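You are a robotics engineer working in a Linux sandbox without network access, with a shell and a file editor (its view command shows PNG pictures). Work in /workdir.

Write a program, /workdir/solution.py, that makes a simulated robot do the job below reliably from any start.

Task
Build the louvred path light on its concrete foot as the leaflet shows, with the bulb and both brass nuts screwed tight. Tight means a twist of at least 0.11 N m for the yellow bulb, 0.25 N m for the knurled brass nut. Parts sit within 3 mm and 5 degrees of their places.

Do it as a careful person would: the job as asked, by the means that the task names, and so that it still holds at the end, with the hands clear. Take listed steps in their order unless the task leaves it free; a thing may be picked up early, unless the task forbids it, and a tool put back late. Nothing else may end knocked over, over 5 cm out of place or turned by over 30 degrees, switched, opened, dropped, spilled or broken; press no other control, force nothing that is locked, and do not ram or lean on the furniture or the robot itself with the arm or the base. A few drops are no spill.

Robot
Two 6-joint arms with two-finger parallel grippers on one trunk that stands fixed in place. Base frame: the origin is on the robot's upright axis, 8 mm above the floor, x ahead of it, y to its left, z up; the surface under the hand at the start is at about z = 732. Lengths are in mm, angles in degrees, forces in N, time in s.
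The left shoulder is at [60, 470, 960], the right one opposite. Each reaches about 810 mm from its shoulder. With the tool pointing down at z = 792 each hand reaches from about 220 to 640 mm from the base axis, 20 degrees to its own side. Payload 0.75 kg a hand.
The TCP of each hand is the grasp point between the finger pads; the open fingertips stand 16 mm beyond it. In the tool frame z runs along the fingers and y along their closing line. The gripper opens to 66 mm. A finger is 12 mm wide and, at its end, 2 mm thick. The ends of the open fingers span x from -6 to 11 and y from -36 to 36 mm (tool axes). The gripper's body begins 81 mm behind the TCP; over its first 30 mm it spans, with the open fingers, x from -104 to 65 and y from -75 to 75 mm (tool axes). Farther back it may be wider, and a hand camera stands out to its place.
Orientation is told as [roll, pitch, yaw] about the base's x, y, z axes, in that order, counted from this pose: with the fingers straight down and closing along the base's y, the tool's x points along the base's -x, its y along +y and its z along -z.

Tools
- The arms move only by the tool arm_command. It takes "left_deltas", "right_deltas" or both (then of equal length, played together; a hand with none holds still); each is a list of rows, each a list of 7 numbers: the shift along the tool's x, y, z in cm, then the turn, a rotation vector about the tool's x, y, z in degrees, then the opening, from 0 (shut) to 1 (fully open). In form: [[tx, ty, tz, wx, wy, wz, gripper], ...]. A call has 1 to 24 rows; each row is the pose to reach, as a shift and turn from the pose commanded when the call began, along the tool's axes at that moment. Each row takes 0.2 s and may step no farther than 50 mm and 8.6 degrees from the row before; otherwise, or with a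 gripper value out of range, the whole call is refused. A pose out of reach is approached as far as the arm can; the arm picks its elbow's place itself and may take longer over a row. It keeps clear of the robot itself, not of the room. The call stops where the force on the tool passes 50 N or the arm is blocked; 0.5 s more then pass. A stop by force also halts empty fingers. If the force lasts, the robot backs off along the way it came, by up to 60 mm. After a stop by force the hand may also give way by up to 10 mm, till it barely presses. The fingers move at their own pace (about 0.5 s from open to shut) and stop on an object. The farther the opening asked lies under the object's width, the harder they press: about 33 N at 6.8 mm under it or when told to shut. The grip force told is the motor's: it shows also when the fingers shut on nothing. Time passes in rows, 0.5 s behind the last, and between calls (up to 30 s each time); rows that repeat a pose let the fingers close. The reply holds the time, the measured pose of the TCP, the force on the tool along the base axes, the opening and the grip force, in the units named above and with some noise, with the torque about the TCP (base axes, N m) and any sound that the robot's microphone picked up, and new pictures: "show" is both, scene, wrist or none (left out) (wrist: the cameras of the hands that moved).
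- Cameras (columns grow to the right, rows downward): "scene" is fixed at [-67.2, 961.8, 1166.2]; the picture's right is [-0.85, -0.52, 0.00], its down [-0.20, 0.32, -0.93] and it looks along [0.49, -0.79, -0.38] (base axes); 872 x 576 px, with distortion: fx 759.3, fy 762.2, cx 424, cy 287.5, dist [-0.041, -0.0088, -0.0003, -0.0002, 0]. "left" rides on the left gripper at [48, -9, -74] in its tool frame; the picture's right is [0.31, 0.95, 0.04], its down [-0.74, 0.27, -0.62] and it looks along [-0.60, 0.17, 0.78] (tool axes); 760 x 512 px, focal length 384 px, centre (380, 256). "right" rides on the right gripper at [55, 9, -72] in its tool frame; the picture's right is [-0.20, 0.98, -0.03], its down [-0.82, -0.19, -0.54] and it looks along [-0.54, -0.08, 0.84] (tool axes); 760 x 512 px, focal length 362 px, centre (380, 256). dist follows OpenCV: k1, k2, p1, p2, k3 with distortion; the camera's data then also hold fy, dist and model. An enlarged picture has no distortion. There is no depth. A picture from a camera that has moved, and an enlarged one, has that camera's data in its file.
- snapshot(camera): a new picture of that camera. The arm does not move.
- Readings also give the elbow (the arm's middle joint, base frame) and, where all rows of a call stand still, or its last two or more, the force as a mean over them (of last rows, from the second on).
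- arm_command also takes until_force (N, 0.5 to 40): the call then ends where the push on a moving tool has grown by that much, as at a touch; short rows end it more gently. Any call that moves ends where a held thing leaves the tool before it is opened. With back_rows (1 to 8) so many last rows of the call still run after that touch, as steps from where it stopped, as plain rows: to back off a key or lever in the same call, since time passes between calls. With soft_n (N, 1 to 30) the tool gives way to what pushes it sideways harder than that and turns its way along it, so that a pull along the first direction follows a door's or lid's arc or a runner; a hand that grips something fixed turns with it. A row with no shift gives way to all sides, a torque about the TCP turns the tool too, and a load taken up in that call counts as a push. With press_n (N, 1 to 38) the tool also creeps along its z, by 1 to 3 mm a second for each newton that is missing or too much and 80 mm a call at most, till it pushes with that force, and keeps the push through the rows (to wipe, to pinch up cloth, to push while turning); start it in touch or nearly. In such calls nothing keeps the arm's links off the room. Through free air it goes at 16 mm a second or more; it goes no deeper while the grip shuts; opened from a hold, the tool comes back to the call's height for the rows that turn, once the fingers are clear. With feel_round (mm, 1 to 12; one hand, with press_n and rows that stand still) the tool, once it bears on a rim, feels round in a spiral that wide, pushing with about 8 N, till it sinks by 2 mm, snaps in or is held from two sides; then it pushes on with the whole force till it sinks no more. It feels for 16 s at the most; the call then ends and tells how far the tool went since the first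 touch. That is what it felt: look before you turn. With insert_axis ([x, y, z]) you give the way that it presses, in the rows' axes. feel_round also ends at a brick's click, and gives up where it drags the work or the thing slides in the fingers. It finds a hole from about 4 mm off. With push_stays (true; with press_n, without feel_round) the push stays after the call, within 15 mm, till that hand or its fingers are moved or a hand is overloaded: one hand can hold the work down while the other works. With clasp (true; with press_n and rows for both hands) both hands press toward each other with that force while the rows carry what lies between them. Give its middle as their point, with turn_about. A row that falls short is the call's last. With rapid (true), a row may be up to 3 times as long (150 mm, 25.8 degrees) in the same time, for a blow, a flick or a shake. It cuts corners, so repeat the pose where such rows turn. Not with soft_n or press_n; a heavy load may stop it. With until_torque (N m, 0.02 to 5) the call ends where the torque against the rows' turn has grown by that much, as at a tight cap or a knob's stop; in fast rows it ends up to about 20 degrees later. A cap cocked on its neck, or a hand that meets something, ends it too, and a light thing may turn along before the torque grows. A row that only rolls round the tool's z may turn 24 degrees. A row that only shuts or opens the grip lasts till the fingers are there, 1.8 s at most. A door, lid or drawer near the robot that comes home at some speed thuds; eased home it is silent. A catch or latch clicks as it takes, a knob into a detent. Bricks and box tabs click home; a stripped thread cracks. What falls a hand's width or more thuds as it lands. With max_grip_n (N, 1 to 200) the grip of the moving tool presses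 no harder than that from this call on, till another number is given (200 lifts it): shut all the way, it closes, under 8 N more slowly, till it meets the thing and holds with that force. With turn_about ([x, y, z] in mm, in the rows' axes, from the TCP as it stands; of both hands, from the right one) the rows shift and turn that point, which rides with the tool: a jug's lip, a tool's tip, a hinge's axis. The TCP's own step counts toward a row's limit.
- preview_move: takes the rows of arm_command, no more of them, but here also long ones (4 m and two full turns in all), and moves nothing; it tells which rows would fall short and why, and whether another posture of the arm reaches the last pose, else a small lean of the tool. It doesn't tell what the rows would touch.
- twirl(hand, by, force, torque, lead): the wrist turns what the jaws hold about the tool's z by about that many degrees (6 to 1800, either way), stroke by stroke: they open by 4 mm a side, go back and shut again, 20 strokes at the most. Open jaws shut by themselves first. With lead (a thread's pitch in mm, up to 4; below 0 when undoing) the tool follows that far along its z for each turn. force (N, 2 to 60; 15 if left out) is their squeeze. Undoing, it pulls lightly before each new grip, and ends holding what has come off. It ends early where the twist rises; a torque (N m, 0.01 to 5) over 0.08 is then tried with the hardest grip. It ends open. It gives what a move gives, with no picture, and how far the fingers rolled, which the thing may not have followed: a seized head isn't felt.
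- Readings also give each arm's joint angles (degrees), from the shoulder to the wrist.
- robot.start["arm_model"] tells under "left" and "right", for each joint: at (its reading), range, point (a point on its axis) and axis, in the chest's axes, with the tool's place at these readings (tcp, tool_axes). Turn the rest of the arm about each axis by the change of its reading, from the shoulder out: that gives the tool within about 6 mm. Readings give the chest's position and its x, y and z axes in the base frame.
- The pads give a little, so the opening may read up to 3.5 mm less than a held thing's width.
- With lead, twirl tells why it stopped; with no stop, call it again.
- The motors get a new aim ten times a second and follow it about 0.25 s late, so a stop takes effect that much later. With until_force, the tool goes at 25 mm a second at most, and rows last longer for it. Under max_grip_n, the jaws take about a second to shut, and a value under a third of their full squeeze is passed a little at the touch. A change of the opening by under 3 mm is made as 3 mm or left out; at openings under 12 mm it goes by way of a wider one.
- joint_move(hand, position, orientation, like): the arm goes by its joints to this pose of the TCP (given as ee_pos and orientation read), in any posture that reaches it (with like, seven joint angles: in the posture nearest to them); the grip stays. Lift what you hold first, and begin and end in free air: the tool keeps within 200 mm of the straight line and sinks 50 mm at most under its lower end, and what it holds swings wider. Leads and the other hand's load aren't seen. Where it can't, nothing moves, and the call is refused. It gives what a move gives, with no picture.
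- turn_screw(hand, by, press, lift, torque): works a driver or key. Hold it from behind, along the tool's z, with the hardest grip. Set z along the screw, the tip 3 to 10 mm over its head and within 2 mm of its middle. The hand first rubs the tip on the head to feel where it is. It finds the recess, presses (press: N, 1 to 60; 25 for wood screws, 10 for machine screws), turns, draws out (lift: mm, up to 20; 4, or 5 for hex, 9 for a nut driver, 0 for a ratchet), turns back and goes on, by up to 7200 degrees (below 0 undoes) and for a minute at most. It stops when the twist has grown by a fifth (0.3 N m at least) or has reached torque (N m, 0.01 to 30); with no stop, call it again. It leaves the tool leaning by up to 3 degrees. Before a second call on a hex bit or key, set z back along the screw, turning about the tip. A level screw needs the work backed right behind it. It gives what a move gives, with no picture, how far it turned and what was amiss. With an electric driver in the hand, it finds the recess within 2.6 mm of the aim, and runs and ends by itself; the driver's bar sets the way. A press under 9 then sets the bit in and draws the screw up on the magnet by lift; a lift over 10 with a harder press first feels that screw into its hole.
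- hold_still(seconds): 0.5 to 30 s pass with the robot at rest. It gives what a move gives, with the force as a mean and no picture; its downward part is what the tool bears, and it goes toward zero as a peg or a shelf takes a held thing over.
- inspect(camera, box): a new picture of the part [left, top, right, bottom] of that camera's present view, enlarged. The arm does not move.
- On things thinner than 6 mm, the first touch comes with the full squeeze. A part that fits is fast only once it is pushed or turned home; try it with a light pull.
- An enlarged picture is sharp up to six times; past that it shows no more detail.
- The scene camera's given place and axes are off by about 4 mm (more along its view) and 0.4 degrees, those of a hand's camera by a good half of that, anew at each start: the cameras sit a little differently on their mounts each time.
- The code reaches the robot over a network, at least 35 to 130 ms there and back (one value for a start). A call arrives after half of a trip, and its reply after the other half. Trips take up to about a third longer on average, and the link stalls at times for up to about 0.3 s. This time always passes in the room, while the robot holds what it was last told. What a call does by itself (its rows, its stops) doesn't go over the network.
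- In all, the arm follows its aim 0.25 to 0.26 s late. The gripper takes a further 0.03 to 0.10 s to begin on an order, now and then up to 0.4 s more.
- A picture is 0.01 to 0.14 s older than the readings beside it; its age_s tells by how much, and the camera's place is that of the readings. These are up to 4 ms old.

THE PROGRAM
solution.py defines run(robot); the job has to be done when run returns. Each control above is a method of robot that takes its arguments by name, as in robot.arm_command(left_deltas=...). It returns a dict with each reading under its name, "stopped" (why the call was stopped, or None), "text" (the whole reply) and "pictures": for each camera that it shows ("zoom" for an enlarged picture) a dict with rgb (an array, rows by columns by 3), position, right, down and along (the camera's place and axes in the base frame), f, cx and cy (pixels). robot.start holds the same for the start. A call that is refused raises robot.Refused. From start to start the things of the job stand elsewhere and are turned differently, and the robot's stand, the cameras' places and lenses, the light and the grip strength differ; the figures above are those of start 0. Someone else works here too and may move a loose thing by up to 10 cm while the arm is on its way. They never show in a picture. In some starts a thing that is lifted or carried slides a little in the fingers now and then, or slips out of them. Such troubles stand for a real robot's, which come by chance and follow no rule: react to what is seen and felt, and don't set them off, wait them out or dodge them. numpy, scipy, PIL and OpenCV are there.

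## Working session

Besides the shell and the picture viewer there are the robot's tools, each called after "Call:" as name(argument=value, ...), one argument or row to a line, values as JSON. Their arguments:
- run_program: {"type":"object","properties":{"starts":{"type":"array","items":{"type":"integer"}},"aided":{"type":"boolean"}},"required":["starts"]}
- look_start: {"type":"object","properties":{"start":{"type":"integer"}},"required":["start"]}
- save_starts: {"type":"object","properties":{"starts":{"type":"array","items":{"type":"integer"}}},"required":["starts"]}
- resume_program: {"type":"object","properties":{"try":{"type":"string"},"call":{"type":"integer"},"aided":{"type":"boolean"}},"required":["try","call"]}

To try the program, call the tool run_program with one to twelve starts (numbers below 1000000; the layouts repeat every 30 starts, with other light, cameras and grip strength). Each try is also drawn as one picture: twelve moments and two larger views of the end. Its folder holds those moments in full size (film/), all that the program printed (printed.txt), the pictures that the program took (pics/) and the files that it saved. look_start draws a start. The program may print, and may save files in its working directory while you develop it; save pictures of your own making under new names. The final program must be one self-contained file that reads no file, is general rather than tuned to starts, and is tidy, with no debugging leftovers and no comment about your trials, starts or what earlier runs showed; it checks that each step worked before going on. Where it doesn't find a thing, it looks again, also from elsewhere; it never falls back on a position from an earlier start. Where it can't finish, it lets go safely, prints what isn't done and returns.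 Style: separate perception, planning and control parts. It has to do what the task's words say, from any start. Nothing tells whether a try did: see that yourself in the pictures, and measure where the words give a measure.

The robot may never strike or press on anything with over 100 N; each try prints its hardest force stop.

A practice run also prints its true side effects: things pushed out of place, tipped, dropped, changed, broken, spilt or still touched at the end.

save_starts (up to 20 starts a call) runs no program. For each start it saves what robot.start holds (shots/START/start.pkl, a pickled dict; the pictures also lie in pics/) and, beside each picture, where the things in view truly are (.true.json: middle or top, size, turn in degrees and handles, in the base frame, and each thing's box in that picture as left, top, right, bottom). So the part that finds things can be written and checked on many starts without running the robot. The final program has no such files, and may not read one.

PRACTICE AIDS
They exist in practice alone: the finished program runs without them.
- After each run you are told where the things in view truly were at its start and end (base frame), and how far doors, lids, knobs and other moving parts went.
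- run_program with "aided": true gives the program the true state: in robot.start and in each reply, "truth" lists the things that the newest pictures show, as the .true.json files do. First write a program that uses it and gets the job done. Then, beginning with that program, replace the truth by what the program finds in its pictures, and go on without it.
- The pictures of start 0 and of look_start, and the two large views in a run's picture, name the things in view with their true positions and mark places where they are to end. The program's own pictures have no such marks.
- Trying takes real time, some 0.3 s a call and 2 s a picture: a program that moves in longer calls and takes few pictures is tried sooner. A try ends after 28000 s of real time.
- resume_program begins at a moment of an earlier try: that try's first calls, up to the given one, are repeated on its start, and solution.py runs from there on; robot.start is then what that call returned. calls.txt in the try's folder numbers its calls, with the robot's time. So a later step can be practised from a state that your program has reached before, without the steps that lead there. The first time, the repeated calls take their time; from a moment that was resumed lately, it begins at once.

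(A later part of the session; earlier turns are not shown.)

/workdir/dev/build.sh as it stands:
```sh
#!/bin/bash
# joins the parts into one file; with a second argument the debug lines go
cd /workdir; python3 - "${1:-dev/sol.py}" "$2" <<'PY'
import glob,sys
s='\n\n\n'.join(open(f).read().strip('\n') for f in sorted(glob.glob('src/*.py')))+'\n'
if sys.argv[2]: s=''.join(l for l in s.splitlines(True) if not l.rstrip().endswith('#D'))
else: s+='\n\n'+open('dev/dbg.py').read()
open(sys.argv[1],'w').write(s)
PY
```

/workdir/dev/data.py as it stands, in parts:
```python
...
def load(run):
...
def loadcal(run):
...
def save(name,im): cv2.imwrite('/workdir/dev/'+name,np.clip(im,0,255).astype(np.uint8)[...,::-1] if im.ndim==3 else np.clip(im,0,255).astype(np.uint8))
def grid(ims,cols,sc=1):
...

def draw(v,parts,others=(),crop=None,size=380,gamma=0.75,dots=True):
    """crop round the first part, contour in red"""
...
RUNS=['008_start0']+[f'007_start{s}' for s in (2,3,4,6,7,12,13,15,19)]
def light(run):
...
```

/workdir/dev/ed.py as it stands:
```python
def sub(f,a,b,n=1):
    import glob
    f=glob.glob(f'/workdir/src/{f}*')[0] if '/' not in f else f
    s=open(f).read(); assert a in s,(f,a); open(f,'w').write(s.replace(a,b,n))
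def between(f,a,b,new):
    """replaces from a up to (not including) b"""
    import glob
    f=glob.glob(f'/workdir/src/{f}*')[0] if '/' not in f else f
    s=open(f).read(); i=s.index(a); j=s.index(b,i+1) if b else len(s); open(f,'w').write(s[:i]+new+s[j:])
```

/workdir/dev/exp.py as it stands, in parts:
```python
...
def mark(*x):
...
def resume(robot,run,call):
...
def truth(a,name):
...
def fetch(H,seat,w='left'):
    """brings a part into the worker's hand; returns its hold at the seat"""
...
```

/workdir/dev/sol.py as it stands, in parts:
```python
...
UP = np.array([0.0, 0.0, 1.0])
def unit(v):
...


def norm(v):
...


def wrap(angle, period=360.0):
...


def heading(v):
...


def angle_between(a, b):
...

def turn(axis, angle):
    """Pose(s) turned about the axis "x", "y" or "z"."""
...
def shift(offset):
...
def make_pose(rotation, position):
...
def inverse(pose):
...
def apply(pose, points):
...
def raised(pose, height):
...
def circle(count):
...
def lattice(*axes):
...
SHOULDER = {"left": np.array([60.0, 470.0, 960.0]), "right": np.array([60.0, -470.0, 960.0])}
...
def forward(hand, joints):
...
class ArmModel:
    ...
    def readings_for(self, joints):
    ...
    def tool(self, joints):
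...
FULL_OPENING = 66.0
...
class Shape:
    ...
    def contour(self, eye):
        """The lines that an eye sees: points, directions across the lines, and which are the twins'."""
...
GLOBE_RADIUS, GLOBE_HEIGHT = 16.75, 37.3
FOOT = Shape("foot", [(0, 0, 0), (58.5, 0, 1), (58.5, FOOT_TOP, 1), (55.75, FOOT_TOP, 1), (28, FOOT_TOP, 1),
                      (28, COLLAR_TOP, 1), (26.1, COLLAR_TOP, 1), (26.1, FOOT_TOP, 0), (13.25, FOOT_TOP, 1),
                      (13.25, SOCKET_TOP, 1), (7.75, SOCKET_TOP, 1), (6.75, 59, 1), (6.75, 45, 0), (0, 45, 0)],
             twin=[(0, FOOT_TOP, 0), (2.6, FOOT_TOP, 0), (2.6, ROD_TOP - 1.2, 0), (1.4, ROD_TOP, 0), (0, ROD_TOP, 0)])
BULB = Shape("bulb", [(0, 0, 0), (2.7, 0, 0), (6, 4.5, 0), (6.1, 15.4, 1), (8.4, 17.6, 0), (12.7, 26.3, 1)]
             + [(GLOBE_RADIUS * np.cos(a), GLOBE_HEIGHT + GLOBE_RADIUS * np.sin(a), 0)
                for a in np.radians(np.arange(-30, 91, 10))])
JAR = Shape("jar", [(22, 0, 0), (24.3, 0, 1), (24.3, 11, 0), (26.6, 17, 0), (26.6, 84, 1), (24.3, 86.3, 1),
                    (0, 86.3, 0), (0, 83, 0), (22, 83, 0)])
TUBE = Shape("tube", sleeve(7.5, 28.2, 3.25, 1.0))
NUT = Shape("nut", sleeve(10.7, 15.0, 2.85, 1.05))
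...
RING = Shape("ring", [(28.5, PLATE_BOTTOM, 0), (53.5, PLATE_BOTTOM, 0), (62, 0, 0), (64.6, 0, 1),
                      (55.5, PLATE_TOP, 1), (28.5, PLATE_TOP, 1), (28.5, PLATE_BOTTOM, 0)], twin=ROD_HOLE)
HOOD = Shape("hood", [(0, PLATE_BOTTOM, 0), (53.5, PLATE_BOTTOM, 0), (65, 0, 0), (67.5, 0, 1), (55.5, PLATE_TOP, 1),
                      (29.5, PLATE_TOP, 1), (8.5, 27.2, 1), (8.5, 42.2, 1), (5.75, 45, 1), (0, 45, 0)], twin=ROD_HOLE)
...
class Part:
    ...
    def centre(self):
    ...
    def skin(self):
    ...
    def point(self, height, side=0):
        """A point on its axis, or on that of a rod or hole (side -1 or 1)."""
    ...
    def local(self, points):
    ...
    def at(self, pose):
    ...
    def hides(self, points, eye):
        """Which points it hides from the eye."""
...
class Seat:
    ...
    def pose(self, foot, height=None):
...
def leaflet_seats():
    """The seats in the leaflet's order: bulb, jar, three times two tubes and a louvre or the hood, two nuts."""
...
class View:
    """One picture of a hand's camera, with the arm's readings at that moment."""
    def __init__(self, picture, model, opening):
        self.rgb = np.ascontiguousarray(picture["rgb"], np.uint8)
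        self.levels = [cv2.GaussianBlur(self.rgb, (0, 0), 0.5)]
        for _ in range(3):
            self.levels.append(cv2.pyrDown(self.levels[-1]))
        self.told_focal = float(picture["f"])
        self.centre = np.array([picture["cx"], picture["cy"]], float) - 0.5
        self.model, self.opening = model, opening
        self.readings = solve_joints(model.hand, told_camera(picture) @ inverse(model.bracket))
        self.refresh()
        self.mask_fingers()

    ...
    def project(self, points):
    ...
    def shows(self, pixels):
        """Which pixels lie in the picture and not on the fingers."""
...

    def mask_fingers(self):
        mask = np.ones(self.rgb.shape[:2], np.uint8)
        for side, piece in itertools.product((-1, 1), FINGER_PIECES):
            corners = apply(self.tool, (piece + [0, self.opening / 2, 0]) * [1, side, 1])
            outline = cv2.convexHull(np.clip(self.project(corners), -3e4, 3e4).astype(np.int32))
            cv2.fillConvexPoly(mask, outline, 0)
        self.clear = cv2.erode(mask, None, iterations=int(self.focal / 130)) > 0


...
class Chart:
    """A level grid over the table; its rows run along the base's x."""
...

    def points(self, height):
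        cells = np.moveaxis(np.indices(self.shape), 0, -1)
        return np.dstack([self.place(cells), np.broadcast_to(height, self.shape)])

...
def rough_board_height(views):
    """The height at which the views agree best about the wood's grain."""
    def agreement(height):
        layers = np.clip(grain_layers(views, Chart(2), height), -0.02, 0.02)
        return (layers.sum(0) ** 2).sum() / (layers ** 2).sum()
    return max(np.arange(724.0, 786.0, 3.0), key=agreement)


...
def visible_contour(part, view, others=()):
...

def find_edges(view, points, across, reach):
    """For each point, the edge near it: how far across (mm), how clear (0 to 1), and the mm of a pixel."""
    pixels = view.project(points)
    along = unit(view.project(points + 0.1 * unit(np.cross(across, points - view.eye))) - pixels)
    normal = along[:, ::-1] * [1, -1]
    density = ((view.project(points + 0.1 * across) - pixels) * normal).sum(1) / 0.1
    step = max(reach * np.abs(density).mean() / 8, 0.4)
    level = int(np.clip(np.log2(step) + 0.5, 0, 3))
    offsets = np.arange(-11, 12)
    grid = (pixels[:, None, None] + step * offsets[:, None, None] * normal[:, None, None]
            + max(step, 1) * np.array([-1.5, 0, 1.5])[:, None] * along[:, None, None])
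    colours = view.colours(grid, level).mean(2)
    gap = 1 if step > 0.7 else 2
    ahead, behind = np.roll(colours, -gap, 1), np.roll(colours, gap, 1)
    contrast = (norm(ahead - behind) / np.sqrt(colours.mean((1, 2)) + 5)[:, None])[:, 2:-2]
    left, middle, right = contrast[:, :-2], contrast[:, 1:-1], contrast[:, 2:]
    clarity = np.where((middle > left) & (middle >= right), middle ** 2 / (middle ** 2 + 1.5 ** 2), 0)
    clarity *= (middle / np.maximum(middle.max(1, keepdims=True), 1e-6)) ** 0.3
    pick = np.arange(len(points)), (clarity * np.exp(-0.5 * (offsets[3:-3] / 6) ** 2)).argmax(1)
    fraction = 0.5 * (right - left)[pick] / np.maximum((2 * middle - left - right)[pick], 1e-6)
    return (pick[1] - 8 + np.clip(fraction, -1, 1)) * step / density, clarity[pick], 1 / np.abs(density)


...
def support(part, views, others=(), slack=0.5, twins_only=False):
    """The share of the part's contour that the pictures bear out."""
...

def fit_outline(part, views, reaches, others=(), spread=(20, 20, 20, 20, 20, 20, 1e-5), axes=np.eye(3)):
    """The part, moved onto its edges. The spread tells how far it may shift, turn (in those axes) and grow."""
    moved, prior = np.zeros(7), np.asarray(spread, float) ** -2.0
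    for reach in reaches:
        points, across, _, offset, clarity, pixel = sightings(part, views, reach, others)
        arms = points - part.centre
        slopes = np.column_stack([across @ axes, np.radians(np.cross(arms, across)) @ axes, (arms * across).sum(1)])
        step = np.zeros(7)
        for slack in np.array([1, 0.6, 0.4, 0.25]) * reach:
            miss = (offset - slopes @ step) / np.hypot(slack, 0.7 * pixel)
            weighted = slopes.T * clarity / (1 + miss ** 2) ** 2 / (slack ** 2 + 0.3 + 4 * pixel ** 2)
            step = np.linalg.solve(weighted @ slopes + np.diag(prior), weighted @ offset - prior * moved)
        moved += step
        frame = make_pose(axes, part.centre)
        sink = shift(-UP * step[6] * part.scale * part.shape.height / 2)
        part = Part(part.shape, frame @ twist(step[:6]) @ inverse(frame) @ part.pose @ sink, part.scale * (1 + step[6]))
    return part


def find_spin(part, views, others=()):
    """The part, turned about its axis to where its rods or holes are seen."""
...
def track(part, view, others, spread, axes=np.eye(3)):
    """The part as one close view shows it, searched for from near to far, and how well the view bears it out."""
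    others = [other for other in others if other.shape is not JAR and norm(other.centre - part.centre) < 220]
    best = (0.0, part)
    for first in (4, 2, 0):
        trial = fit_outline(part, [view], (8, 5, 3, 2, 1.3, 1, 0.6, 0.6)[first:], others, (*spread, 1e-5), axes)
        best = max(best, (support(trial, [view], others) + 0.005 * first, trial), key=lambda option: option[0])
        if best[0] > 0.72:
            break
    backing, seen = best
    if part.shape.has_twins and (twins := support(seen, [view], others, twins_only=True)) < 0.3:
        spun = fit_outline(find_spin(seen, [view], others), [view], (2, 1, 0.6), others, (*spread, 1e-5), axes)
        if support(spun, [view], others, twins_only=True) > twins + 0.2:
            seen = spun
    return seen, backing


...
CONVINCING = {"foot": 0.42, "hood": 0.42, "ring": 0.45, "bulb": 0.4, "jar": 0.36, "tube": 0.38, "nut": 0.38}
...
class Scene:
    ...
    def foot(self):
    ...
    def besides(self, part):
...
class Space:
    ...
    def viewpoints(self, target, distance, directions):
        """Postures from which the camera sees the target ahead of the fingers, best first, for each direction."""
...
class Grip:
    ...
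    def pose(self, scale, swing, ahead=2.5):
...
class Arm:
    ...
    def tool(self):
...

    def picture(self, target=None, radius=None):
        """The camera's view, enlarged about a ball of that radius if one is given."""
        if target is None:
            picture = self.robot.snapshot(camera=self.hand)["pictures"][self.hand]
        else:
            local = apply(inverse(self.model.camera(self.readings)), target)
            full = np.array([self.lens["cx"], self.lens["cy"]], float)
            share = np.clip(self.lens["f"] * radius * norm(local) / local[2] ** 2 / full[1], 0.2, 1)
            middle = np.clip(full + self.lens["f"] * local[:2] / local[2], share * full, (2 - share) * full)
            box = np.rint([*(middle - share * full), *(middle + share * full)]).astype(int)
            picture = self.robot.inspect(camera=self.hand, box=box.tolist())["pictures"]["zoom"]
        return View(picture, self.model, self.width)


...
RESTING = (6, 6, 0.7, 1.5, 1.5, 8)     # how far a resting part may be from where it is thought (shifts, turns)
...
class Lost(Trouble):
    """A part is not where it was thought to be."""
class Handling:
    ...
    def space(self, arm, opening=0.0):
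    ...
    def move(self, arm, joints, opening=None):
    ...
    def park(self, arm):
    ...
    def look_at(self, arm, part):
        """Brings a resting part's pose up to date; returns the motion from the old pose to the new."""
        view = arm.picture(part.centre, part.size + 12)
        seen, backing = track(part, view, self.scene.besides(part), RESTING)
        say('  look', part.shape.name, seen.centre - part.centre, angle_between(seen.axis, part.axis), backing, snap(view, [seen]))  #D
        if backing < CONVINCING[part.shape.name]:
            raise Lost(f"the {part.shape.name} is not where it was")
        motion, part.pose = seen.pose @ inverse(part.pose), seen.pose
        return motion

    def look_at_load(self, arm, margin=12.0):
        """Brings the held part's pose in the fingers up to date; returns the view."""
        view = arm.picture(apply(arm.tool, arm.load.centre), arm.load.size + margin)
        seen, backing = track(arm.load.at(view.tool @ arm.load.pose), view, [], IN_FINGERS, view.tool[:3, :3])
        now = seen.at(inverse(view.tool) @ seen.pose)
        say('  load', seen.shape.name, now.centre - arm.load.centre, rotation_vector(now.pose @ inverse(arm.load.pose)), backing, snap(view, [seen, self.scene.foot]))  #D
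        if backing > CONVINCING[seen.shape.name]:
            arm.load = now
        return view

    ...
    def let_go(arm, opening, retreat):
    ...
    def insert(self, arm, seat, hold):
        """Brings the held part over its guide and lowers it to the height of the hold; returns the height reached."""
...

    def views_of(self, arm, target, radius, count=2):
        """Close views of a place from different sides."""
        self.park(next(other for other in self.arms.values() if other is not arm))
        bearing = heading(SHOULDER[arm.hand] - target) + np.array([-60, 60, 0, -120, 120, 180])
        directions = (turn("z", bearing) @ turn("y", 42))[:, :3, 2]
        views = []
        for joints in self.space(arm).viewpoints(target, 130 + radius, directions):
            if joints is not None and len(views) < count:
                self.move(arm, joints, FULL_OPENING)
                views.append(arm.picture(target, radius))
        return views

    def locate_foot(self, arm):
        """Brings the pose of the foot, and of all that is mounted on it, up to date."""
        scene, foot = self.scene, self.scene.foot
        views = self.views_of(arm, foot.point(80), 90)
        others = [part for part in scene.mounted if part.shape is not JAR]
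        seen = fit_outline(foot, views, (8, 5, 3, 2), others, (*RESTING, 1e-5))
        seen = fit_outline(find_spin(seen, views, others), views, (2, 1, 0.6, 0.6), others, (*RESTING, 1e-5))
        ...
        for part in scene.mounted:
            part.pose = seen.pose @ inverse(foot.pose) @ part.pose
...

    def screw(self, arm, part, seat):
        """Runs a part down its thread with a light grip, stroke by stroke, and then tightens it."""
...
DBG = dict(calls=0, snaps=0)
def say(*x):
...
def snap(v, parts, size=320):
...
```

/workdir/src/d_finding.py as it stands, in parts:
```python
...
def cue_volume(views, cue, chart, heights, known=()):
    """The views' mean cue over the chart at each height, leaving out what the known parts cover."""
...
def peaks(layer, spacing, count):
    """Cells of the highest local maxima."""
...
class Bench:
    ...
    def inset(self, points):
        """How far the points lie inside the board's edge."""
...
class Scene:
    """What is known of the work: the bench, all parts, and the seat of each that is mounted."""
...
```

View /workdir/dev/m.png

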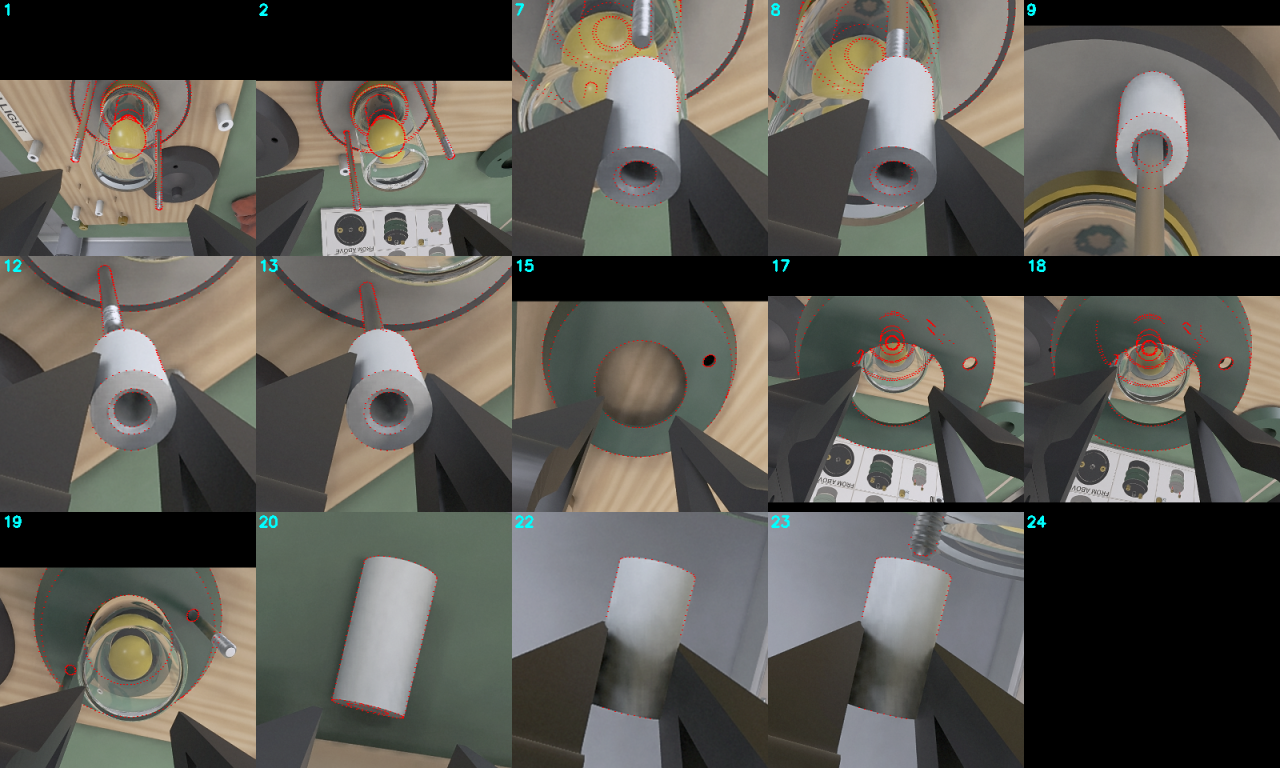

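```bash
cd /workdir && python3 - <<'E'
import sys; sys.path.insert(0,'/workdir/dev')
from ed import *
sub('g_control','''    def picture(self''','''    def foresee(self, joints, opening):
        """A blank view as the camera would have it in that posture."""
        camera = forward(self.hand, self.model.readings_for(joints)) @ self.model.bracket
        place = dict(zip(("right", "down", "along", "position"), camera[:3].T))
        return View({**self.lens, **place}, self.model, opening)

    def picture(self''')
sub('c_outline','''def find_edges(''','''def visible_share(part, view, others):
    points = apply(part.pose, part.scale * part.shape.contour(part.local(view.eye))[0])
    return len(visible_contour(part, view, others)[0]) / max((~part.hides(points, view.eye)).sum(), 1)


def find_edges(''')
sub('c_outline','''    others = [other for other in others if other.shape is not JAR and norm(other.centre - part.centre) < 220]
''','')
sub('d_finding','''    def points(self''','''    def screens(self, part):
        """The parts that may hide this one."""
        return [other for other in self.besides(part) if other.shape is not JAR and norm(other.centre - part.centre) < 220]

    def points(self''')
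between('h_handling','    def views_of(','    def locate_foot','''    def views_of(self, arm, part):
        """Yields close views of a part from one side after another."""
        self.park(next(other for other in self.arms.values() if other is not arm))
        slants, bearings = lattice([42, 20, 58], [-60, 60, 0, -120, 120, 180]).T
        directions = (turn("z", heading(SHOULDER[arm.hand] - part.centre) + bearings) @ turn("y", slants))[:, :3, 2]
        for joints in self.space(arm, FULL_OPENING).viewpoints(part.centre, 160 + part.size, directions):
            if joints is not None and self.can_see(arm, part, joints, FULL_OPENING):
                self.move(arm, joints, FULL_OPENING)
                yield arm.picture(part.centre, part.size + 12)

    def can_see(self, arm, part, joints, opening):
        screens = [] if part.shape is FOOT else self.scene.screens(part)
        return visible_share(part, arm.foresee(joints, opening), screens) > 0.45

''')
sub('h_handling','''        views = self.views_of(arm, foot.point(80), 90)
        others = [part for part in scene.mounted if part.shape is not JAR]
''','''        views, others = list(itertools.islice(self.views_of(arm, foot), 2)), scene.screens(foot)
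''')
between('h_handling','        view = arm.picture(part.centre, part.size + 12)','    def look_at_load','''        here = [arm.picture(part.centre, part.size + 12)] if self.can_see(arm, part, arm.joints, arm.width) else []
        for view in itertools.islice(itertools.chain(here, self.views_of(arm, part)), 2):
            seen, backing = track(part, view, self.scene.screens(part), RESTING)
            say('  look', part.shape.name, seen.centre - part.centre, angle_between(seen.axis, part.axis), backing, snap(view, [seen]))  #D
            if backing > CONVINCING[part.shape.name]:
                motion, part.pose = seen.pose @ inverse(part.pose), seen.pose
                return motion
        raise Lost(f"the {part.shape.name} is not where it was")

''')
E
dev/build.sh; cat > solution.py <<'E'
import sys; sys.path.insert(0,'/workdir/dev')
from exp import *
def run(robot):
    H,=resume(robot,'025',313); S=H.scene; a=H.arms['left']; seats=leaflet_seats(); f=S.foot
    for seat in seats[5:12]:
        hold=fetch(H,seat); p=a.held; say('reached',H.insert(a,seat,hold),seat.height); p.pose=seat.pose(f); S.mounted[p]=seat
        if p.shape is NUT: mark(H,hold); p.pose=a.tool@a.load.pose
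        H.let_go(a,hold.opening,hold.before); H.look_at(a,p); mark(H)
    say(truth(a,'nut'),f.local(p.pose[:3,3]))
    H.screw(a,p,seat); say(truth(a,'nut')); mark(H)
E
```

```text
(no output)
```

Call:
resume_program(
  try="025_start6",
  call=313,
  aided=true,
)

```text
start 6: the program ran to its end; ended at 666 s after 267 calls; force stops 0; side effects: none; picture: runs/026_start6/film.png
truly, at the start (base frame, mm): concrete lamp foot middle [438.0, 216.0, 832.0], turned -61.0 degrees; tinted lamp jar middle [526.0, 283.0, 805.0], turned -4.0 degrees; white spacer tube middle [323.0, -63.0, 775.0], turned -73.0 degrees; white spacer tube middle [298.0, 121.0, 775.0], turned 92.0 degrees; green louvre ring middle [291.0, 450.0, 769.0], turned -126.0 degrees; white spacer tube middle [546.0, 192.0, 775.0], turned 136.0 degrees; white spacer tube middle [272.0, -6.0, 756.0], turned -84.0 degrees; green louvre ring middle [518.0, 498.0, 767.0], turned -90.0 degrees; white spacer tube middle [262.0, 227.0, 775.0], turned 12.0 degrees; white spacer tube middle [378.0, -34.0, 775.0], turned -157.0 degrees; black lamp hood middle [518.0, 63.0, 784.0], turned 103.0 degrees; yellow bulb middle [280.0, 272.0, 789.0], turned 23.0 degrees; knurled brass nut middle [320.0, -164.0, 757.0], turned 39.0 degrees; knurled brass nut middle [426.0, -100.0, 768.0], turned 22.0 degrees; path light board middle [406.0, 210.0, 761.0], turned -79.0 degrees
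truly, at the end (base frame, mm): concrete lamp foot middle [437.0, 218.0, 832.0], turned -42.0 degrees; white spacer tube middle [403.0, 248.0, 878.0], turned -70.0 degrees; green louvre ring middle [437.0, 217.0, 823.0], turned -42.0 degrees; white spacer tube middle [403.0, 248.0, 846.0], turned -153.0 degrees; green louvre ring middle [436.0, 218.0, 855.0], turned 139.0 degrees; white spacer tube middle [403.0, 248.0, 814.0], turned 124.0 degrees; white spacer tube middle [469.0, 188.0, 878.0], turned -155.0 degrees; black lamp hood middle [437.0, 218.0, 901.0], turned 138.0 degrees; knurled brass nut middle [320.0, -164.0, 757.0], turned 39.0 degrees; knurled brass nut middle [403.0, 248.0, 903.0], turned -178.0 degrees; path light board middle [406.0, 210.0, 761.0], turned -79.0 degrees; path light leaflet middle [791.0, 370.0, 881.0], turned -89.0 degrees
```

```bash
cd /workdir && dev/lg | grep -v ' at \|grasped'
```

```text
313 tube (272.8 -8.7 756.1) 3.61 True
315 look tube (-0.4 0.0 -0.3) 0.17 0.77 #1
320 closed in (0.3 -1.2 -2.2)
324 load tube (0.4 0.1 -1.9) (-0.0 0.2 0.1) 0.79 #2
326 load tube (0.1 0.0 0.0) (-0.0 -0.4 0.0) 0.79 #3
330 load tube (-0.0 -0.0 -0.0) (0.0 -0.1 -0.1) 0.81 #4
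339 reached 68.70 68.50
345 look tube (0.1 1.3 -0.2) 0.56 0.86 #5
345 MARK
345 tube (549.9 186.3 775.0) 0.89 True
347 look tube (-0.5 -0.6 -0.2) 0.32 0.79 #6
352 closed in (-0.2 0.2 -0.3)
356 load tube (-0.0 0.1 -0.3) (-1.0 0.0 0.0) 0.79 #7
358 load tube (-0.1 0.1 0.3) (-0.1 0.1 -0.0) 0.82 #8
362 load tube (-0.0 0.0 0.1) (0.0 0.0 -0.0) 0.81 #9
371 reached 68.89 68.50
376 look tube (-1.1 0.0 -0.1) 0.20 0.83 #10
376 MARK
376 ring (524.9 492.3 766.7) 0.76 True
378 look ring (0.3 0.1 -0.2) 0.06 0.80 #11
383 closed in (-1.5 -0.3 -2.1)
387 load ring (-1.5 -0.6 -1.8) (0.1 -0.4 -0.2) 0.80 #12
389 load ring (0.2 -0.2 -0.2) (0.1 0.0 0.2) 0.77 #13
393 load ring (0.0 -0.0 -0.0) (-0.0 0.0 -0.0) 0.77 #14
396 reached 116.01 82.70
401 look ring (-0.9 0.4 -0.2) 0.08 0.59 #15
401 MARK
401 tube (323.2 -67.0 775.3) 0.72 True
403 look tube (-0.0 -0.2 -0.1) 0.32 0.79 #16
408 closed in (-1.0 0.7 0.4)
412 load tube (-1.4 0.1 -0.4) (0.0 0.2 -0.1) 0.75 #17
414 load tube (0.0 0.0 0.0) (0.0 0.1 -0.1) 0.80 #18
418 load tube (0.0 -0.0 -0.0) (-0.0 -0.1 0.0) 0.79 #19
425 reached 99.65 99.50
430 look tube (0.6 1.1 -0.2) 0.45 0.82 #20
430 MARK
430 tube (378.5 -38.8 775.2) 0.66 True
432 look tube (-0.1 -0.2 -0.2) 0.22 0.78 #21
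437 closed in (0.0 0.6 -0.7)
441 load tube (0.0 0.2 -0.8) (-0.7 0.5 1.0) 0.74 #22
443 load tube (0.1 -0.0 -0.1) (-0.0 0.0 0.0) 0.78 #23
447 load tube (-0.0 -0.0 0.0) (0.0 -0.1 -0.0) 0.78 #24
454 reached 98.81 99.50
459 look tube (0.7 0.0 -0.2) 0.37 0.81 #25
459 MARK
459 hood (519.8 56.9 783.8) 0.69 True
461 look hood (-0.3 -0.0 -0.1) 0.24 0.66 #26
466 closed in (0.0 0.7 0.5)
470 load hood (-0.2 0.0 0.5) (0.2 -0.0 0.1) 0.62 #27
472 load hood (0.0 -0.0 0.1) (-1.3 -0.0 -3.3) 0.61 #28
476 load hood (-0.0 0.0 0.0) (-0.0 0.0 -0.1) 0.63 #29
481 reached 113.50 113.70
486 look hood (-0.7 0.2 -0.2) 0.25 0.64 #30
486 MARK
486 nut (425.7 -104.5 768.6) 1.68 True
488 look nut (-0.7 0.1 0.1) 0.23 0.65 #31
493 closed in (0.2 -1.3 -0.0)
497 load nut (0.3 0.0 0.1) (0.0 0.4 -0.1) 0.67 #32
499 load nut (0.0 -0.0 0.0) (-0.0 0.1 0.1) 0.76 #33
503 load nut (0.0 0.0 -0.1) (-0.0 -0.1 0.1) 0.76 #34
506 reached 135.52 130.50
506 MARK
511 look nut (0.1 2.1 0.0) 0.34 0.80 #35
511 MARK
512 [([320.0, -164.0, 757.0], 39.0, 0), ([403.0, 246.0, 908.0], -31.0, 0)] (-44.1 0.7 135.5)
518 closed in (0.1 0.5 -0.1)
522 stroke 0 0.03 (-0.7 -0.6 -0.9) w 20.7 13.4 F[4.1, -2.6, 8.6] T[0.1, 0.21, 0.03] [([320.0, -164.0, 757.0], 39.0, 0), ([403.0, 246.0, 908.0], 43.0, 0)]
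528 stroke 1 0.01 (-1.5 -0.4 -3.0) w 21.1 11.9 F[-4.3, 1.7, 5.0] T[-0.06, -0.15, 0.01] [([320.0, -164.0, 757.0], 39.0, 0), ([402.0, 247.0, 907.0], 115.0, 0)]
534 stroke 2 0.03 (-1.0 -0.1 -4.6) w 21.1 11.1 F[-3.2, 2.3, 2.8] T[-0.13, -0.06, 0.03] [([320.0, -164.0, 757.0], 39.0, 0), ([402.0, 247.0, 906.0], -170.0, 0)]
540 stroke 3 0.07 (-2.1 0.2 -7.7) w 21.4 12.2 F[-1.0, 0.7, 0.5] T[-0.16, 0.07, 0.07] [([320.0, -164.0, 757.0], 39.0, 0), ([402.0, 247.0, 905.0], -96.0, 0)]
546 stroke 4 0.05 (-1.7 0.2 -8.2) w 21.4 12.0 F[-1.4, 1.2, 0.2] T[-0.13, -0.09, 0.05] [([320.0, -164.0, 757.0], 39.0, 0), ([402.0, 247.0, 905.0], -21.0, 0)]
552 stroke 5 0.02 (-1.9 0.2 -8.9) w 21.8 12.1 F[1.0, -0.5, 0.8] T[-0.14, 0.17, 0.02] [([320.0, -164.0, 757.0], 39.0, 0), ([402.0, 247.0, 904.0], 55.0, 0)]
556 !! stopped in row 24 (left hand): the torque grew by the amount asked; the commanded pose is now the measured one
558 tighten 0.13 -88.99
559 tighten 0.19 -90.09
560 tighten 0.19 -91.78
561 tighten 0.24 -93.29
562 tighten 0.19 -94.89
563 tighten 0.26 -96.50
564 tighten 0.30 -97.50
565 tighten 0.28 -99.17
566 tighten 0.31 -100.57
567 tighten 0.31 -101.88
568 tighten 0.32 -103.48
569 tighten 0.38 -104.67
570 tighten 0.40 -106.28
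571 tighten 0.38 -107.68
572 tighten 0.37 -109.02
573 tighten 0.40 -110.30
574 tighten 0.41 -112.10
575 tighten 0.45 -113.18
580 [([320.0, -164.0, 757.0], 39.0, 0), ([403.0, 248.0, 903.0], -178.0, 0)]
580 MARK
```

```bash
cd /workdir && export OMP_NUM_THREADS=1 OPENBLAS_NUM_THREADS=1 && python3 - <<'E'
import sys; sys.path.insert(0,'/workdir/dev')
from ed import *
open('src/d_finding.py','a').write('''

CUES = {HOOD: darkness, RING: darkness, FOOT: paleness, BULB: yellowness, JAR: edginess, TUBE: paleness, NUT: yellowness}
KIT = {HOOD: 1, RING: 2, FOOT: 1, BULB: 1, JAR: 1, TUBE: 6, NUT: 2}


def stances(shape, scale, step):
    """The poses in which a part comes to rest, from the ground below its middle; first the upright one."""
    if shape.has_twins:
        return np.eye(4)[None]
    middle, slope = (GLOBE_HEIGHT, 71) if shape is BULB else (shape.height / 2, 90)
    lying = shift(UP * scale * shape.radius) @ turn("y", slope) @ shift(-UP * scale * middle)
    return np.vstack([np.eye(4)[None], turn("z", np.arange(0, 180 if shape in (TUBE, NUT) else 360, step)) @ lying])


def template(shape):
    """Points at which a part shows its cue, and points around it at which it does not."""
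    if shape is JAR:
        rims = shape.corners[shape.corners[:, 12] > 0, :3][::2]
        return rims, rims * [1.2, 1.2, 1]
    reach = 4 + shape.radius / 4
    points = np.random.default_rng(0).uniform([-shape.radius - reach] * 2 + [-reach],
                                              [shape.radius + reach] * 2 + [shape.height + reach], (9000, 3))
    distance = shape.distance(points)
    return points[(distance < 0) & (distance > -5)][:100], points[(distance > 3) & (distance < reach + 2)][:200]


def guesses(views, bench, shape, known, count):
    """The likeliest poses of a part on the bench, by its colour or its rims."""
    chart, scale = Chart(2), bench.scale
    pitch = 2 if shape is JAR else 4
    heights = np.arange(bench.table, bench.top + scale * min(shape.height, JAR.height) + 8, pitch)
    volume = np.pad(cue_volume(views, CUES[shape], chart, heights, known), ((0, 0), (50, 50), (50, 50)), "edge")
    floor = chart.points(0)
    floor[..., 2] = bench.ground(floor)

    def mean_cue(points, ground):
        points = points[(points[:, 2] > -1) & (points[:, 2] + ground < heights[-1])]
        cells = np.rint((points + UP * (ground - bench.table)) / [2, 2, pitch]).astype(int) + [50, 50, 0]
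        return sum(volume[k, i:i + chart.shape[0], j:j + chart.shape[1]] for i, j, k in cells) / len(cells)

    def score(pose):
        layers = [mean_cue(apply(pose, scale * on), ground) - mean_cue(apply(pose, scale * off), ground)
                  for ground in (bench.top, bench.table)]
        return np.where(floor[..., 2] == bench.top, *layers) * within

    on, off = template(shape)
    within = (bench.inset(floor) > -170) & ((floor - bench.leaflet[:3, 3]) @ bench.leaflet[:3, 2] > 0)
    poses = stances(shape, scale, 6 if shape is JAR else 15)
    scores = np.array([score(pose) for pose in poses])
    for cell in peaks(scores.max(0), int(shape.radius) + 1, count):
        window = tuple(slice(max(n - 4, 0), n + 5) for n in cell)
        near = scores[(slice(None), *window)].reshape(len(poses), -1)
        yield [Part(shape, shift(floor[window].reshape(-1, 3)[near[i].argmax()]) @ poses[i], scale)
               for i in np.argsort(-near.max(1))]


def nearest_views(views, part, count=8):
    seeing = [view for view in views if view.shows(view.project(part.skin[::10])).mean() > 0.6]
    return sorted(seeing, key=lambda view: norm(view.eye - part.centre))[:count]


def find_parts(views, bench, shape, known, count, growth=1e-5):
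    """Up to that many more parts of a shape: the guesses whose outlines the views bear out best."""
    found = []
    for trials in guesses(views, bench, shape, known, count + 5):
        near = nearest_views(views, trials[0])
        others = Scene(bench, known).screens(trials[0])
        spread = (20, 20, 5, 10, 10, 20, growth)
        reaches = (10, 7, 5, 3, 2) if shape.has_twins else (3, 2)
        rough = [fit_outline(trial, near[:5], reaches, others, spread) for trial in trials[:24 if shape is BULB else 4]]
        part = fit_outline(max(rough, key=lambda trial: support(trial, near, others)), near, (2, 1.4, 1, 1), others, spread)
        found.append((support(part, near, others), find_spin(part, near, others) if shape.has_twins else part))
        DBG.setdefault('found', []).append(found[-1])  #D
    parts = []
    for backing, part in sorted(found, key=lambda option: -option[0]):
        if backing > CONVINCING[shape.name] and all(other.distance(part.skin).min() > -2.5 for other in known + parts):
            parts.append(part)
    return parts[:count]
''')
E
dev/build.sh; cat > dev/tfind.py <<'E'
from data import *
for run in sys.argv[1:] or RUNS:
    M,views,T,P=loadcal(run); _,bench,true=light(run); known=[]; o=[]
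    for shape,n in KIT.items():
        t=time.time(); DBG['found']=[]; got=find_parts(views,bench,shape,known,n); known+=got
        def tag(p):
            q=min([q for q in true if q.shape is shape],key=lambda q:norm(q.centre-p.centre)); d=norm(q.centre-p.centre); a=angle_between(q.axis,p.axis); a=min(a,180-a) if shape in (TUBE,NUT) else a
            if shape.has_twins: a=max(a,abs(wrap(heading(p.pose[:3,0])-heading(q.pose[:3,0]),180)))
            return ('*' if d<2 and a<7 else '~' if d<15 else '')+('!' if (p in got)!=(d<2 and a<7) else '')
        o.append(f"{shape.name}({time.time()-t:.0f}s) "+' '.join(f'{100*s:.0f}{tag(p)}' for s,p in DBG['found']))
    print(run,' | '.join(o),flush=True)
E
cd dev; (python3 tfind.py 008_start0 007_start{2,3,4,6} > a.txt 2>&1 & python3 tfind.py 007_start{7,12,13,15,19} > b.txt 2>&1; wait); cat a.txt b.txt
```

```text
008_start0 hood(14s) 58* 7 42 17 26 9 | ring(13s) 40 84* 15 77* 18 8 15 | foot(28s) 17 13 13 60* 6 8 | bulb(8s) 60~! 21 33 24 15 17 | jar(10s) 53* 9 13 16 17 16 | tube(4s) 72* 77* 71* 68* 70* 79* 33 43 33 32 45 | nut(3s) 74* 72* 18 27 22 18 19
007_start2 hood(14s) 62* 18 34 29 22 8 | ring(11s) 46 76* 64* 15 14 17 9 | foot(28s) 12 12 10 58* 8 8 | bulb(7s) 52~! 18 31 14 14 16 | jar(9s) 46* 29 14 24 11 16 | tube(4s) 72* 74* 71* 70* 73* 71* 48 46 59 62 53 | nut(3s) 70* 70* 36 18 18 16 20
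007_start3 hood(14s) 59* 17 28 11 21 8 | ring(12s) 41 15 11 13 63* 8 7 | foot(26s) 18 14 57* 4 6 9 | bulb(7s) 48~! 15 15 18 15 18 | jar(8s) 47* 29 19 9 14 18 | tube(4s) 61* 66* 70* 56! 55 63* 47 45 56! 45 48 | nut(2s) 67* 33~ 38 15 15 11 23
007_start4 hood(11s) 52* 21 14 13 15 9 | ring(8s) 40 6 56* 21~ 11 16 14 | foot(21s) 13 9 51* 5 7 9 | bulb(6s) 61* 18 18 5 8 13 | jar(7s) 15 46* 13 10 7 17 | tube(3s) 47! 63* 47! 50! 45 47 42 48! 36 61* 37 | nut(2s) 17 30~ 67* 15 17 13 21
007_start6 hood(9s) 26 9 20 58* 18 8 | ring(8s) 41 18 25 20 8 20 68* | foot(19s) 12 10 56* 21 8 8 | bulb(6s) 65* 24 15 34 20 21 | jar(8s) 47~! 13 11 17 18 10 | tube(3s) 42 53 47 47 55! 70* 71* 72* 72* 56! 44 | nut(2s) 34~ 34~ 17 19 34 17 20
007_start7 hood(12s) 8 15 58* 3 27 10 | ring(11s) 40 11 11 69* 17 67* 11 | foot(28s) 15 19 9 57* 7 7 | bulb(7s) 68* 60 23 24 18 10 | jar(9s) 53* 16 14 15 13 29 | tube(4s) 75* 71* 67* 41 71* 72* 40 41 76* 52 42 | nut(3s) 73* 36~ 19 32 34 18 29
007_start12 hood(14s) 51* 30 23 14 17 7 | ring(12s) 40 18 61* 61* 14 17 4 | foot(27s) 13 11 14 24~ 18 6 | bulb(7s) 60! 51~ 16 27 17 14 | jar(8s) 9 18 14 21 10 12 | tube(4s) 67* 69* 70* 66* 63* 59 42 63* 57 48 50 | nut(2s) 24 66* 69* 17 14 16 15
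007_start13 hood(13s) 26 63* 18 25 27 9 | ring(11s) 42 8 23~ 70* 17 28 12 | foot(26s) 17 13 60* 8 25 9 | bulb(7s) 51~! 21 11 14 14 23 | jar(9s) 60* 28 17 37 14 14 | tube(4s) 76* 71* 57* 29 74* 75* 55 55 46 54 63! | nut(3s) 75* 67* 11 14 17 18 13
007_start15 hood(12s) 52* 29 18 11 9 7 | ring(10s) 40 17 61* 21~ 10 8 9 | foot(21s) 12 9 52* 6 7 7 | bulb(6s) 38~ 18 18 15 13 12 | jar(7s) 43* 11 10 14 12 8 | tube(3s) 61* 60* 49 61* 48 44 52* 49 57! 33 57* | nut(2s) 25 31~ 33~ 19 40! 13 14
007_start19 hood(11s) 7 14 20 50* 38 16 | ring(10s) 38 7 16 17 7 11 13 | foot(18s) 11 60* 7 6 5 8 | bulb(6s) 65* 21 19 12 18 14 | jar(7s) 14 45* 14 13 16 13 | tube(3s) 64* 65~! 63* 29 63* 33 56* 34 43 59* 17 | nut(2s) 66* 31~ 19 18 12 22 13
```

```bash
cd /workdir && export OMP_NUM_THREADS=1 OPENBLAS_NUM_THREADS=1 && python3 - <<'E'
import sys; sys.path.insert(0,'/workdir/dev')
from ed import *
sub('b_cal','''    def mask_fingers(self):''','''    def edge_field(self, level):
        """The edges as complex numbers: the size tells how clear one is, the angle is twice its direction."""
        if level not in self.edge_fields:
            image = np.sqrt(self.levels[level].astype(np.float32) + 5)
            slopes = cv2.Sobel(image, -1, 1, 0) + 1j * cv2.Sobel(image, -1, 0, 1)
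            edges = (slopes ** 2).sum(2) / ((np.abs(slopes) ** 2).sum(2) + 2.5 ** 2)
            self.edge_fields[level] = (edges * self.clear[::2 ** level, ::2 ** level]).astype(np.complex64)
        return self.edge_fields[level]

    def mask_fingers(self):''')
sub('b_cal','''        self.told_focal =''','''        self.edge_fields = {}
        self.told_focal =''')
sub('c_outline','''def fit_outline(''','''def scan(part, views, motions, grain, others=()):
    """For each motion of the part, how well its contour then runs along edges; chance edges cancel out."""
    total, count = np.zeros(len(motions)), 10
    for view in views:
        points, across, _ = visible_contour(part, view, others)
        points, across = (array[::len(array) // 140 + 1] for array in (points, across))
        if len(points) == 0:
            continue
        along = unit(view.project(points + 0.1 * unit(np.cross(across, points - view.eye))) - view.project(points))
        wanted = (-(along[:, 0] + 1j * along[:, 1]) ** 2).astype(np.complex64).view(np.float32)
        level = int(np.clip(np.log2(grain * view.focal / norm(view.eye - part.centre) / 1.6), 0, 3))
        lens = np.array([[view.focal, 0, view.centre[0], 0], [0, view.focal, view.centre[1], 0], [0, 0, 2 ** level, 0]])
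        cameras = (lens @ inverse(view.pose) @ motions).astype(np.float32)
        u, v, depth = cameras.swapaxes(0, 1) @ np.vstack([points.T, np.ones(len(points))]).astype(np.float32)
        edges = view.edge_field(level)[..., None].view(np.float32)
        total += cv2.remap(edges, u / depth, v / depth, cv2.INTER_LINEAR).reshape(len(motions), -1) @ wanted
        count += len(points)
    return total / count


def agreement(part, views, others=()):
    return scan(part, views, np.eye(4)[None], 1.0, others)[0]


def best_shift(trials, views, reach, step, others=()):
    """The trial that fits best when each is shifted sideways within the reach, there."""
    motions = shift(lattice(*[np.arange(-reach, reach + 0.1, step)] * 2, [0]))
    scores = np.array([scan(trial, views, motions, step, others) for trial in trials])
    which, motion = np.unravel_index(scores.argmax(), scores.shape)
    return trials[which].at(motions[motion] @ trials[which].pose)


def fit_outline(''')
sub('b_cal','def agreement(height)','def likeness(height)'); sub('b_cal','key=agreement','key=likeness')
between('d_finding','def stances(','def template','''def stances(shape, scale, step):
    """The poses in which a part comes to rest, from the ground below its middle; first the upright one."""
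    if shape.has_twins:
        others = [turn("z", np.arange(0, 360, 45)) @ shift(UP * scale * shape.radius * np.sin(np.radians(tilt)))
                  @ turn("y", tilt) for tilt in (5.5, 9.5)]
    else:
        middle, slope = (GLOBE_HEIGHT, 71) if shape is BULB else (shape.height / 2, 90)
        others = [turn("z", np.arange(0, 180 if shape in (TUBE, NUT) else 360, step))
                  @ shift(UP * scale * shape.radius) @ turn("y", slope) @ shift(-UP * scale * middle)]
    return np.vstack([np.eye(4)[None], *others])


''')
between('d_finding','    poses = stances(shape, scale, 6','def nearest_views','''    poses = stances(shape, scale, 8 if shape is JAR else 45)[:1 if shape.has_twins else None]
    scores = np.max([score(pose) for pose in poses], 0)
    return [(floor[tuple(cell)], scores[tuple(cell)]) for cell in peaks(scores, int(shape.radius) + 5, count)]


''')
between('d_finding','    for trials in guesses','    parts = []','''    for place, cue in guesses(views, bench, shape, known, count + 5):
        upright = Part(shape, make_pose(bench.board[:3, :3], place), bench.scale)
        near, others = nearest_views(views, upright), Scene(bench, known).screens(upright)
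        grounds = np.unique(bench.ground(place + (shape.radius + 5) * circle(8))) - place[2]
        trials = [upright.at(raised(upright.pose, ground) @ pose) for ground in grounds
                  for pose in stances(shape, bench.scale, 8 if shape is JAR else 15)]
        part = best_shift(trials, near[:5], *((36, 3) if shape.has_twins else (9, 1.5)), others)
        part = fit_outline(part, near, (3, 3, 2, 1.4, 1, 1)[0 if shape.radius > 15 else 2:], others, (5, 5, 2, 4, 4, 10, growth))
        found.append((agreement(part, near, others), find_spin(part, near, others) if shape.has_twins and agreement(part, near, others) > 0.25 else part))
        DBG.setdefault('found', []).append((*found[-1], cue))  #D
''')
E
dev/build.sh; cd dev; sed -i "s/f'{100\*s:.0f}{tag(p)}' for s,p in/f'{100*s:.0f}{tag(p)}'+(f'\/{100*c:.0f}' if shape in (TUBE,NUT) else '') for s,p,c in/" tfind.py; (python3 tfind.py 008_start0 007_start{2,3,4,6} > a.txt 2>&1 & python3 tfind.py 007_start{7,12,13,15,19} > b.txt 2>&1; wait); cat a.txt b.txt
```

```text
008_start0 hood(12s) 59* 3 35 28 38 7 | ring(10s) 46 74* 30 69* 28 1 13 | foot(12s) 9 6 12 64* 4 2 | bulb(4s) 60~! 19 51 18 5 2 | jar(10s) 57* 16 8 13 11 11 | tube(3s) 81*/30 81*/30 80*/30 69*/29 78*/28 88*/28 31/27 13/25 25/25 27/24 19/24 | nut(2s) 76*/12 72*/11 14/8 15/7 11/6 28/6 9/5
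007_start2 hood(12s) 59* 27 38 35 18 5 | ring(9s) 53 69* 66* 30 10 16 8 | foot(12s) 12 9 5 59* 3 3 | bulb(4s) 57~! 14 18 8 5 3 | jar(10s) 48* 25 3 13 6 11 | tube(3s) 80*/32 82*/32 81*/30 79*/30 70*/30 77*/29 30/27 23/26 51/25 27/24 25/24 | nut(2s) 70*/12 71*/9 37/5 24/5 1/5 8/5 19/5
007_start3 hood(12s) 61* 32 38 44 19 3 | ring(9s) 46 36 65* 18 83* 7 4 | foot(12s) 16 3 9 64* 3 3 | bulb(4s) 49~! 14 7 5 2 14 | jar(9s) 57* 21 7 2 16 24 | tube(3s) 63*/29 77*/28 82*/25 46!/25 77*/25 42/25 22/23 43/23 42/23 18/23 74*/22 | nut(2s) 73*/7 73*/7 8/6 26/5 14/5 7/5 9/5
007_start4 hood(10s) 56* 34 5 28 7 13 | ring(8s) 48 7 63* 58* 9 15 7 | foot(12s) 13 7 12 63* 4 3 | bulb(3s) 68~! 4 6 5 8 12 | jar(9s) 7 53* 18 3 4 17 | tube(3s) 74*/24 26/24 37/23 50!/23 51!/23 71*/22 76*/22 26/22 23/22 57*/22 23/21 | nut(2s) 8/8 68*/7 70*/6 30/5 22/5 10/5 16/5
007_start6 hood(8s) 17 9 25 59* 26 6 | ring(10s) 45 30 26 8 29 73* 63* | foot(11s) 9 9 6 61* 13 6 | bulb(3s) 69* 27 20 3 19 2 | jar(9s) 50~! 5 -0 9 18 6 | tube(3s) 32/28 8/27 77*/26 80*/26 79*/26 69*/25 18/25 29/24 34/24 55*/24 23/23 | nut(2s) 68*/10 77*/8 22/8 4/5 5/5 18/5 5/5
007_start7 hood(9s) 7 27 58* 1 34 9 | ring(8s) 45 10 16 72* 30 70* 13 | foot(11s) 7 9 7 61* 2 2 | bulb(3s) 62* 45 16 11 10 1 | jar(9s) 56* 17 14 11 9 7 | tube(3s) 82*/31 80*/30 58*!/29 76*/28 31/27 79*/27 31/26 76*/26 28/24 58!/24 51/24 | nut(2s) 70*/14 32~/12 14/8 15/7 13/5 3/5 9/5
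007_start12 hood(10s) 56* 36 33 19 23 5 | ring(8s) 55 16 63* 67* 23 18 3 | foot(11s) 11 3 13 56* 17 1 | bulb(3s) 53! 45~ 15 9 8 1 | jar(9s) 5 15 5 2 9 17 | tube(3s) 80*/31 79*/30 84*/29 75*/28 70*/27 33/26 70*/26 40/26 26/26 28/25 32/23 | nut(2s) 8/17 71*/10 77*/9 6/6 7/6 14/5 15/5
007_start13 hood(12s) 22 62* 32 36 38 2 | ring(9s) 47 2 73* 74* 31 24 5 | foot(11s) 11 12 7 62* 4 14 | bulb(3s) 49~! 18 9 5 21 1 | jar(9s) 59* 19 26 20 15 5 | tube(3s) 82*/32 81*/31 47*/30 78*/27 79*/27 17/27 34/26 27/25 17/24 34/24 52!/24 | nut(2s) 73*/9 60*/7 4/6 6/6 9/5 8/5 18/5
007_start15 hood(12s) 59* 39 27 37 7 6 | ring(9s) 49 37 68* 65* 5 7 11 | foot(12s) 7 8 8 62* 3 6 | bulb(4s) 39~ 18 16 6 3 8 | jar(9s) 53* 4 9 12 13 5 | tube(3s) 73*/28 74*/27 72*/27 29/26 62*/26 37/25 14/24 32/23 44!/23 70*/22 30/21 | nut(2s) 18/22 67*/16 55*/16 6/6 34/5 30/5 7/5
007_start19 hood(8s) 10 13 20 52* 37 23 | ring(9s) 46 5 16 35 7 67* 68* | foot(12s) 9 13 7 78* 3 2 | bulb(3s) 46! 17 19 5 4 1 | jar(9s) 22 51* 21 14 7 6 | tube(3s) 22/30 76*/29 77~!/28 72*/28 78*/27 68*/26 33/25 35/24 73*/24 14/23 30/22 | nut(2s) 69*/13 71*/13 9/7 17/6 17/6 17/6 18/5
```

```bash
cd /workdir/dev && export OMP_NUM_THREADS=1 OPENBLAS_NUM_THREADS=1 && cat > t.py <<'E'
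from data import *
ims=[]
for run,shapes in (('007_start2',[BULB]),('007_start3',[BULB,TUBE]),('007_start4',[TUBE]),('007_start7',[NUT]),('007_start12',[JAR,BULB]),('007_start15',[BULB,TUBE]),('007_start19',[BULB,TUBE]),('007_start6',[JAR])):
    M,views,T,P=loadcal(run); _,bench,true=light(run)
    for s in shapes:
        known=[p for p in true if list(KIT).index(p.shape)<list(KIT).index(s)]
        DBG['found']=[]; got=find_parts(views,bench,s,known,KIT[s])
        for q in true:
            if q.shape is not s: continue
            p=min([f[1] for f in DBG['found']],key=lambda p:norm(p.centre-q.centre)); d=norm(p.centre-q.centre); a=angle_between(p.axis,q.axis)
            if d<2 and (a<7 or a>173 and s in (TUBE,NUT)): continue
            near=nearest_views(views,q); print(run,s.name,'%.1f %.0f'%(d,a),'%.2f %.2f'%(agreement(q,near),agreement(p,near)),q.axis,q.skin[:,2].min()-bench.top,p.axis,p.skin[:,2].min()-bench.top,bench.inset(q.centre))
            ims+=[draw(v,[p],crop=q,size=160) for v in near[:4]]
save('m.png',grid(ims,8))
E
python3 t.py
```

```text
007_start2 bulb 4.0 22 0.66 0.56 [-0.97 -0.23 -0.01] 0.01763712698789277 [-0.87 -0.37  0.33] 0.1691734862587282 113.16624369454867
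007_start3 bulb 2.3 15 0.61 0.50 [ 0.1  -0.99 -0.01] 0.1900904973148272 [ 0.11 -0.96  0.25] 0.7293716244074631 22.75833278253016
007_start3 tube 196.0 94 0.76 0.15 [-0.01 -0.    1.  ] 0.022250454005643405 [ 0.38  0.92 -0.06] -1.0933180271115361 22.96458110059892
007_start4 tube 65.4 0 0.76 0.76 [-0.  0.  1.] -11.72225804855782 [ 0.01 -0.    1.  ] 0.11578941300138013 -11.939752340730394
007_start4 tube 74.7 0 0.81 0.78 [ 0.01 -0.    1.  ] -11.715576557727559 [ 0.01 -0.    1.  ] 0.11578941300138013 -16.38296878754801
007_start7 nut 5.2 29 0.65 0.32 [-0.56 -0.09  0.82] -12.204128938844633 [-0.1  -0.03  0.99] -13.184181849817492 -12.889461008178841
007_start12 jar 168.7 92 0.54 0.12 [-0.01 -0.    1.  ] -0.39311135588525303 [ 0.19 -0.98 -0.03] -12.381451074478946 102.00676395631166
007_start12 bulb 3.0 17 0.63 0.45 [ 0.6  -0.8  -0.01] 0.25934212827405645 [ 0.62 -0.74  0.26] 0.3715976207614631 10.109195683294871
007_start15 bulb 10.8 67 0.55 0.37 [ 0.77 -0.64 -0.04] -0.37993933793211454 [-0.22 -0.9   0.38] -1.0528185158489123 136.42427059929776
007_start15 tube 66.1 91 0.70 0.07 [-0.01 -0.02  1.  ] -0.1440913392531229 [-0.04  1.   -0.01] -0.6185061542893209 85.32592956204846
007_start15 tube 51.8 1 0.55 0.56 [-0.01  0.    1.  ] -0.2906005079096303 [ 0.   -0.01  1.  ] -0.06405690556914578 1.0394701789333283
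007_start19 bulb 20.2 144 0.69 0.46 [-0.01 -1.   -0.02] -0.11265670592194965 [-0.47  0.81  0.34] -0.13492547872556315 97.64678054470758
007_start19 tube 1.6 8 0.43 0.73 [-0.03 -0.14  0.99] -0.3273378421935149 [ 0.01 -0.01  1.  ] 0.16897949835697545 6.715016583419924
007_start6 jar 2.1 0 0.46 0.49 [-0.01 -0.    1.  ] -2.6053625167821792 [-0. -0.  1.] -0.20435731324289463 18.29372834303416
```

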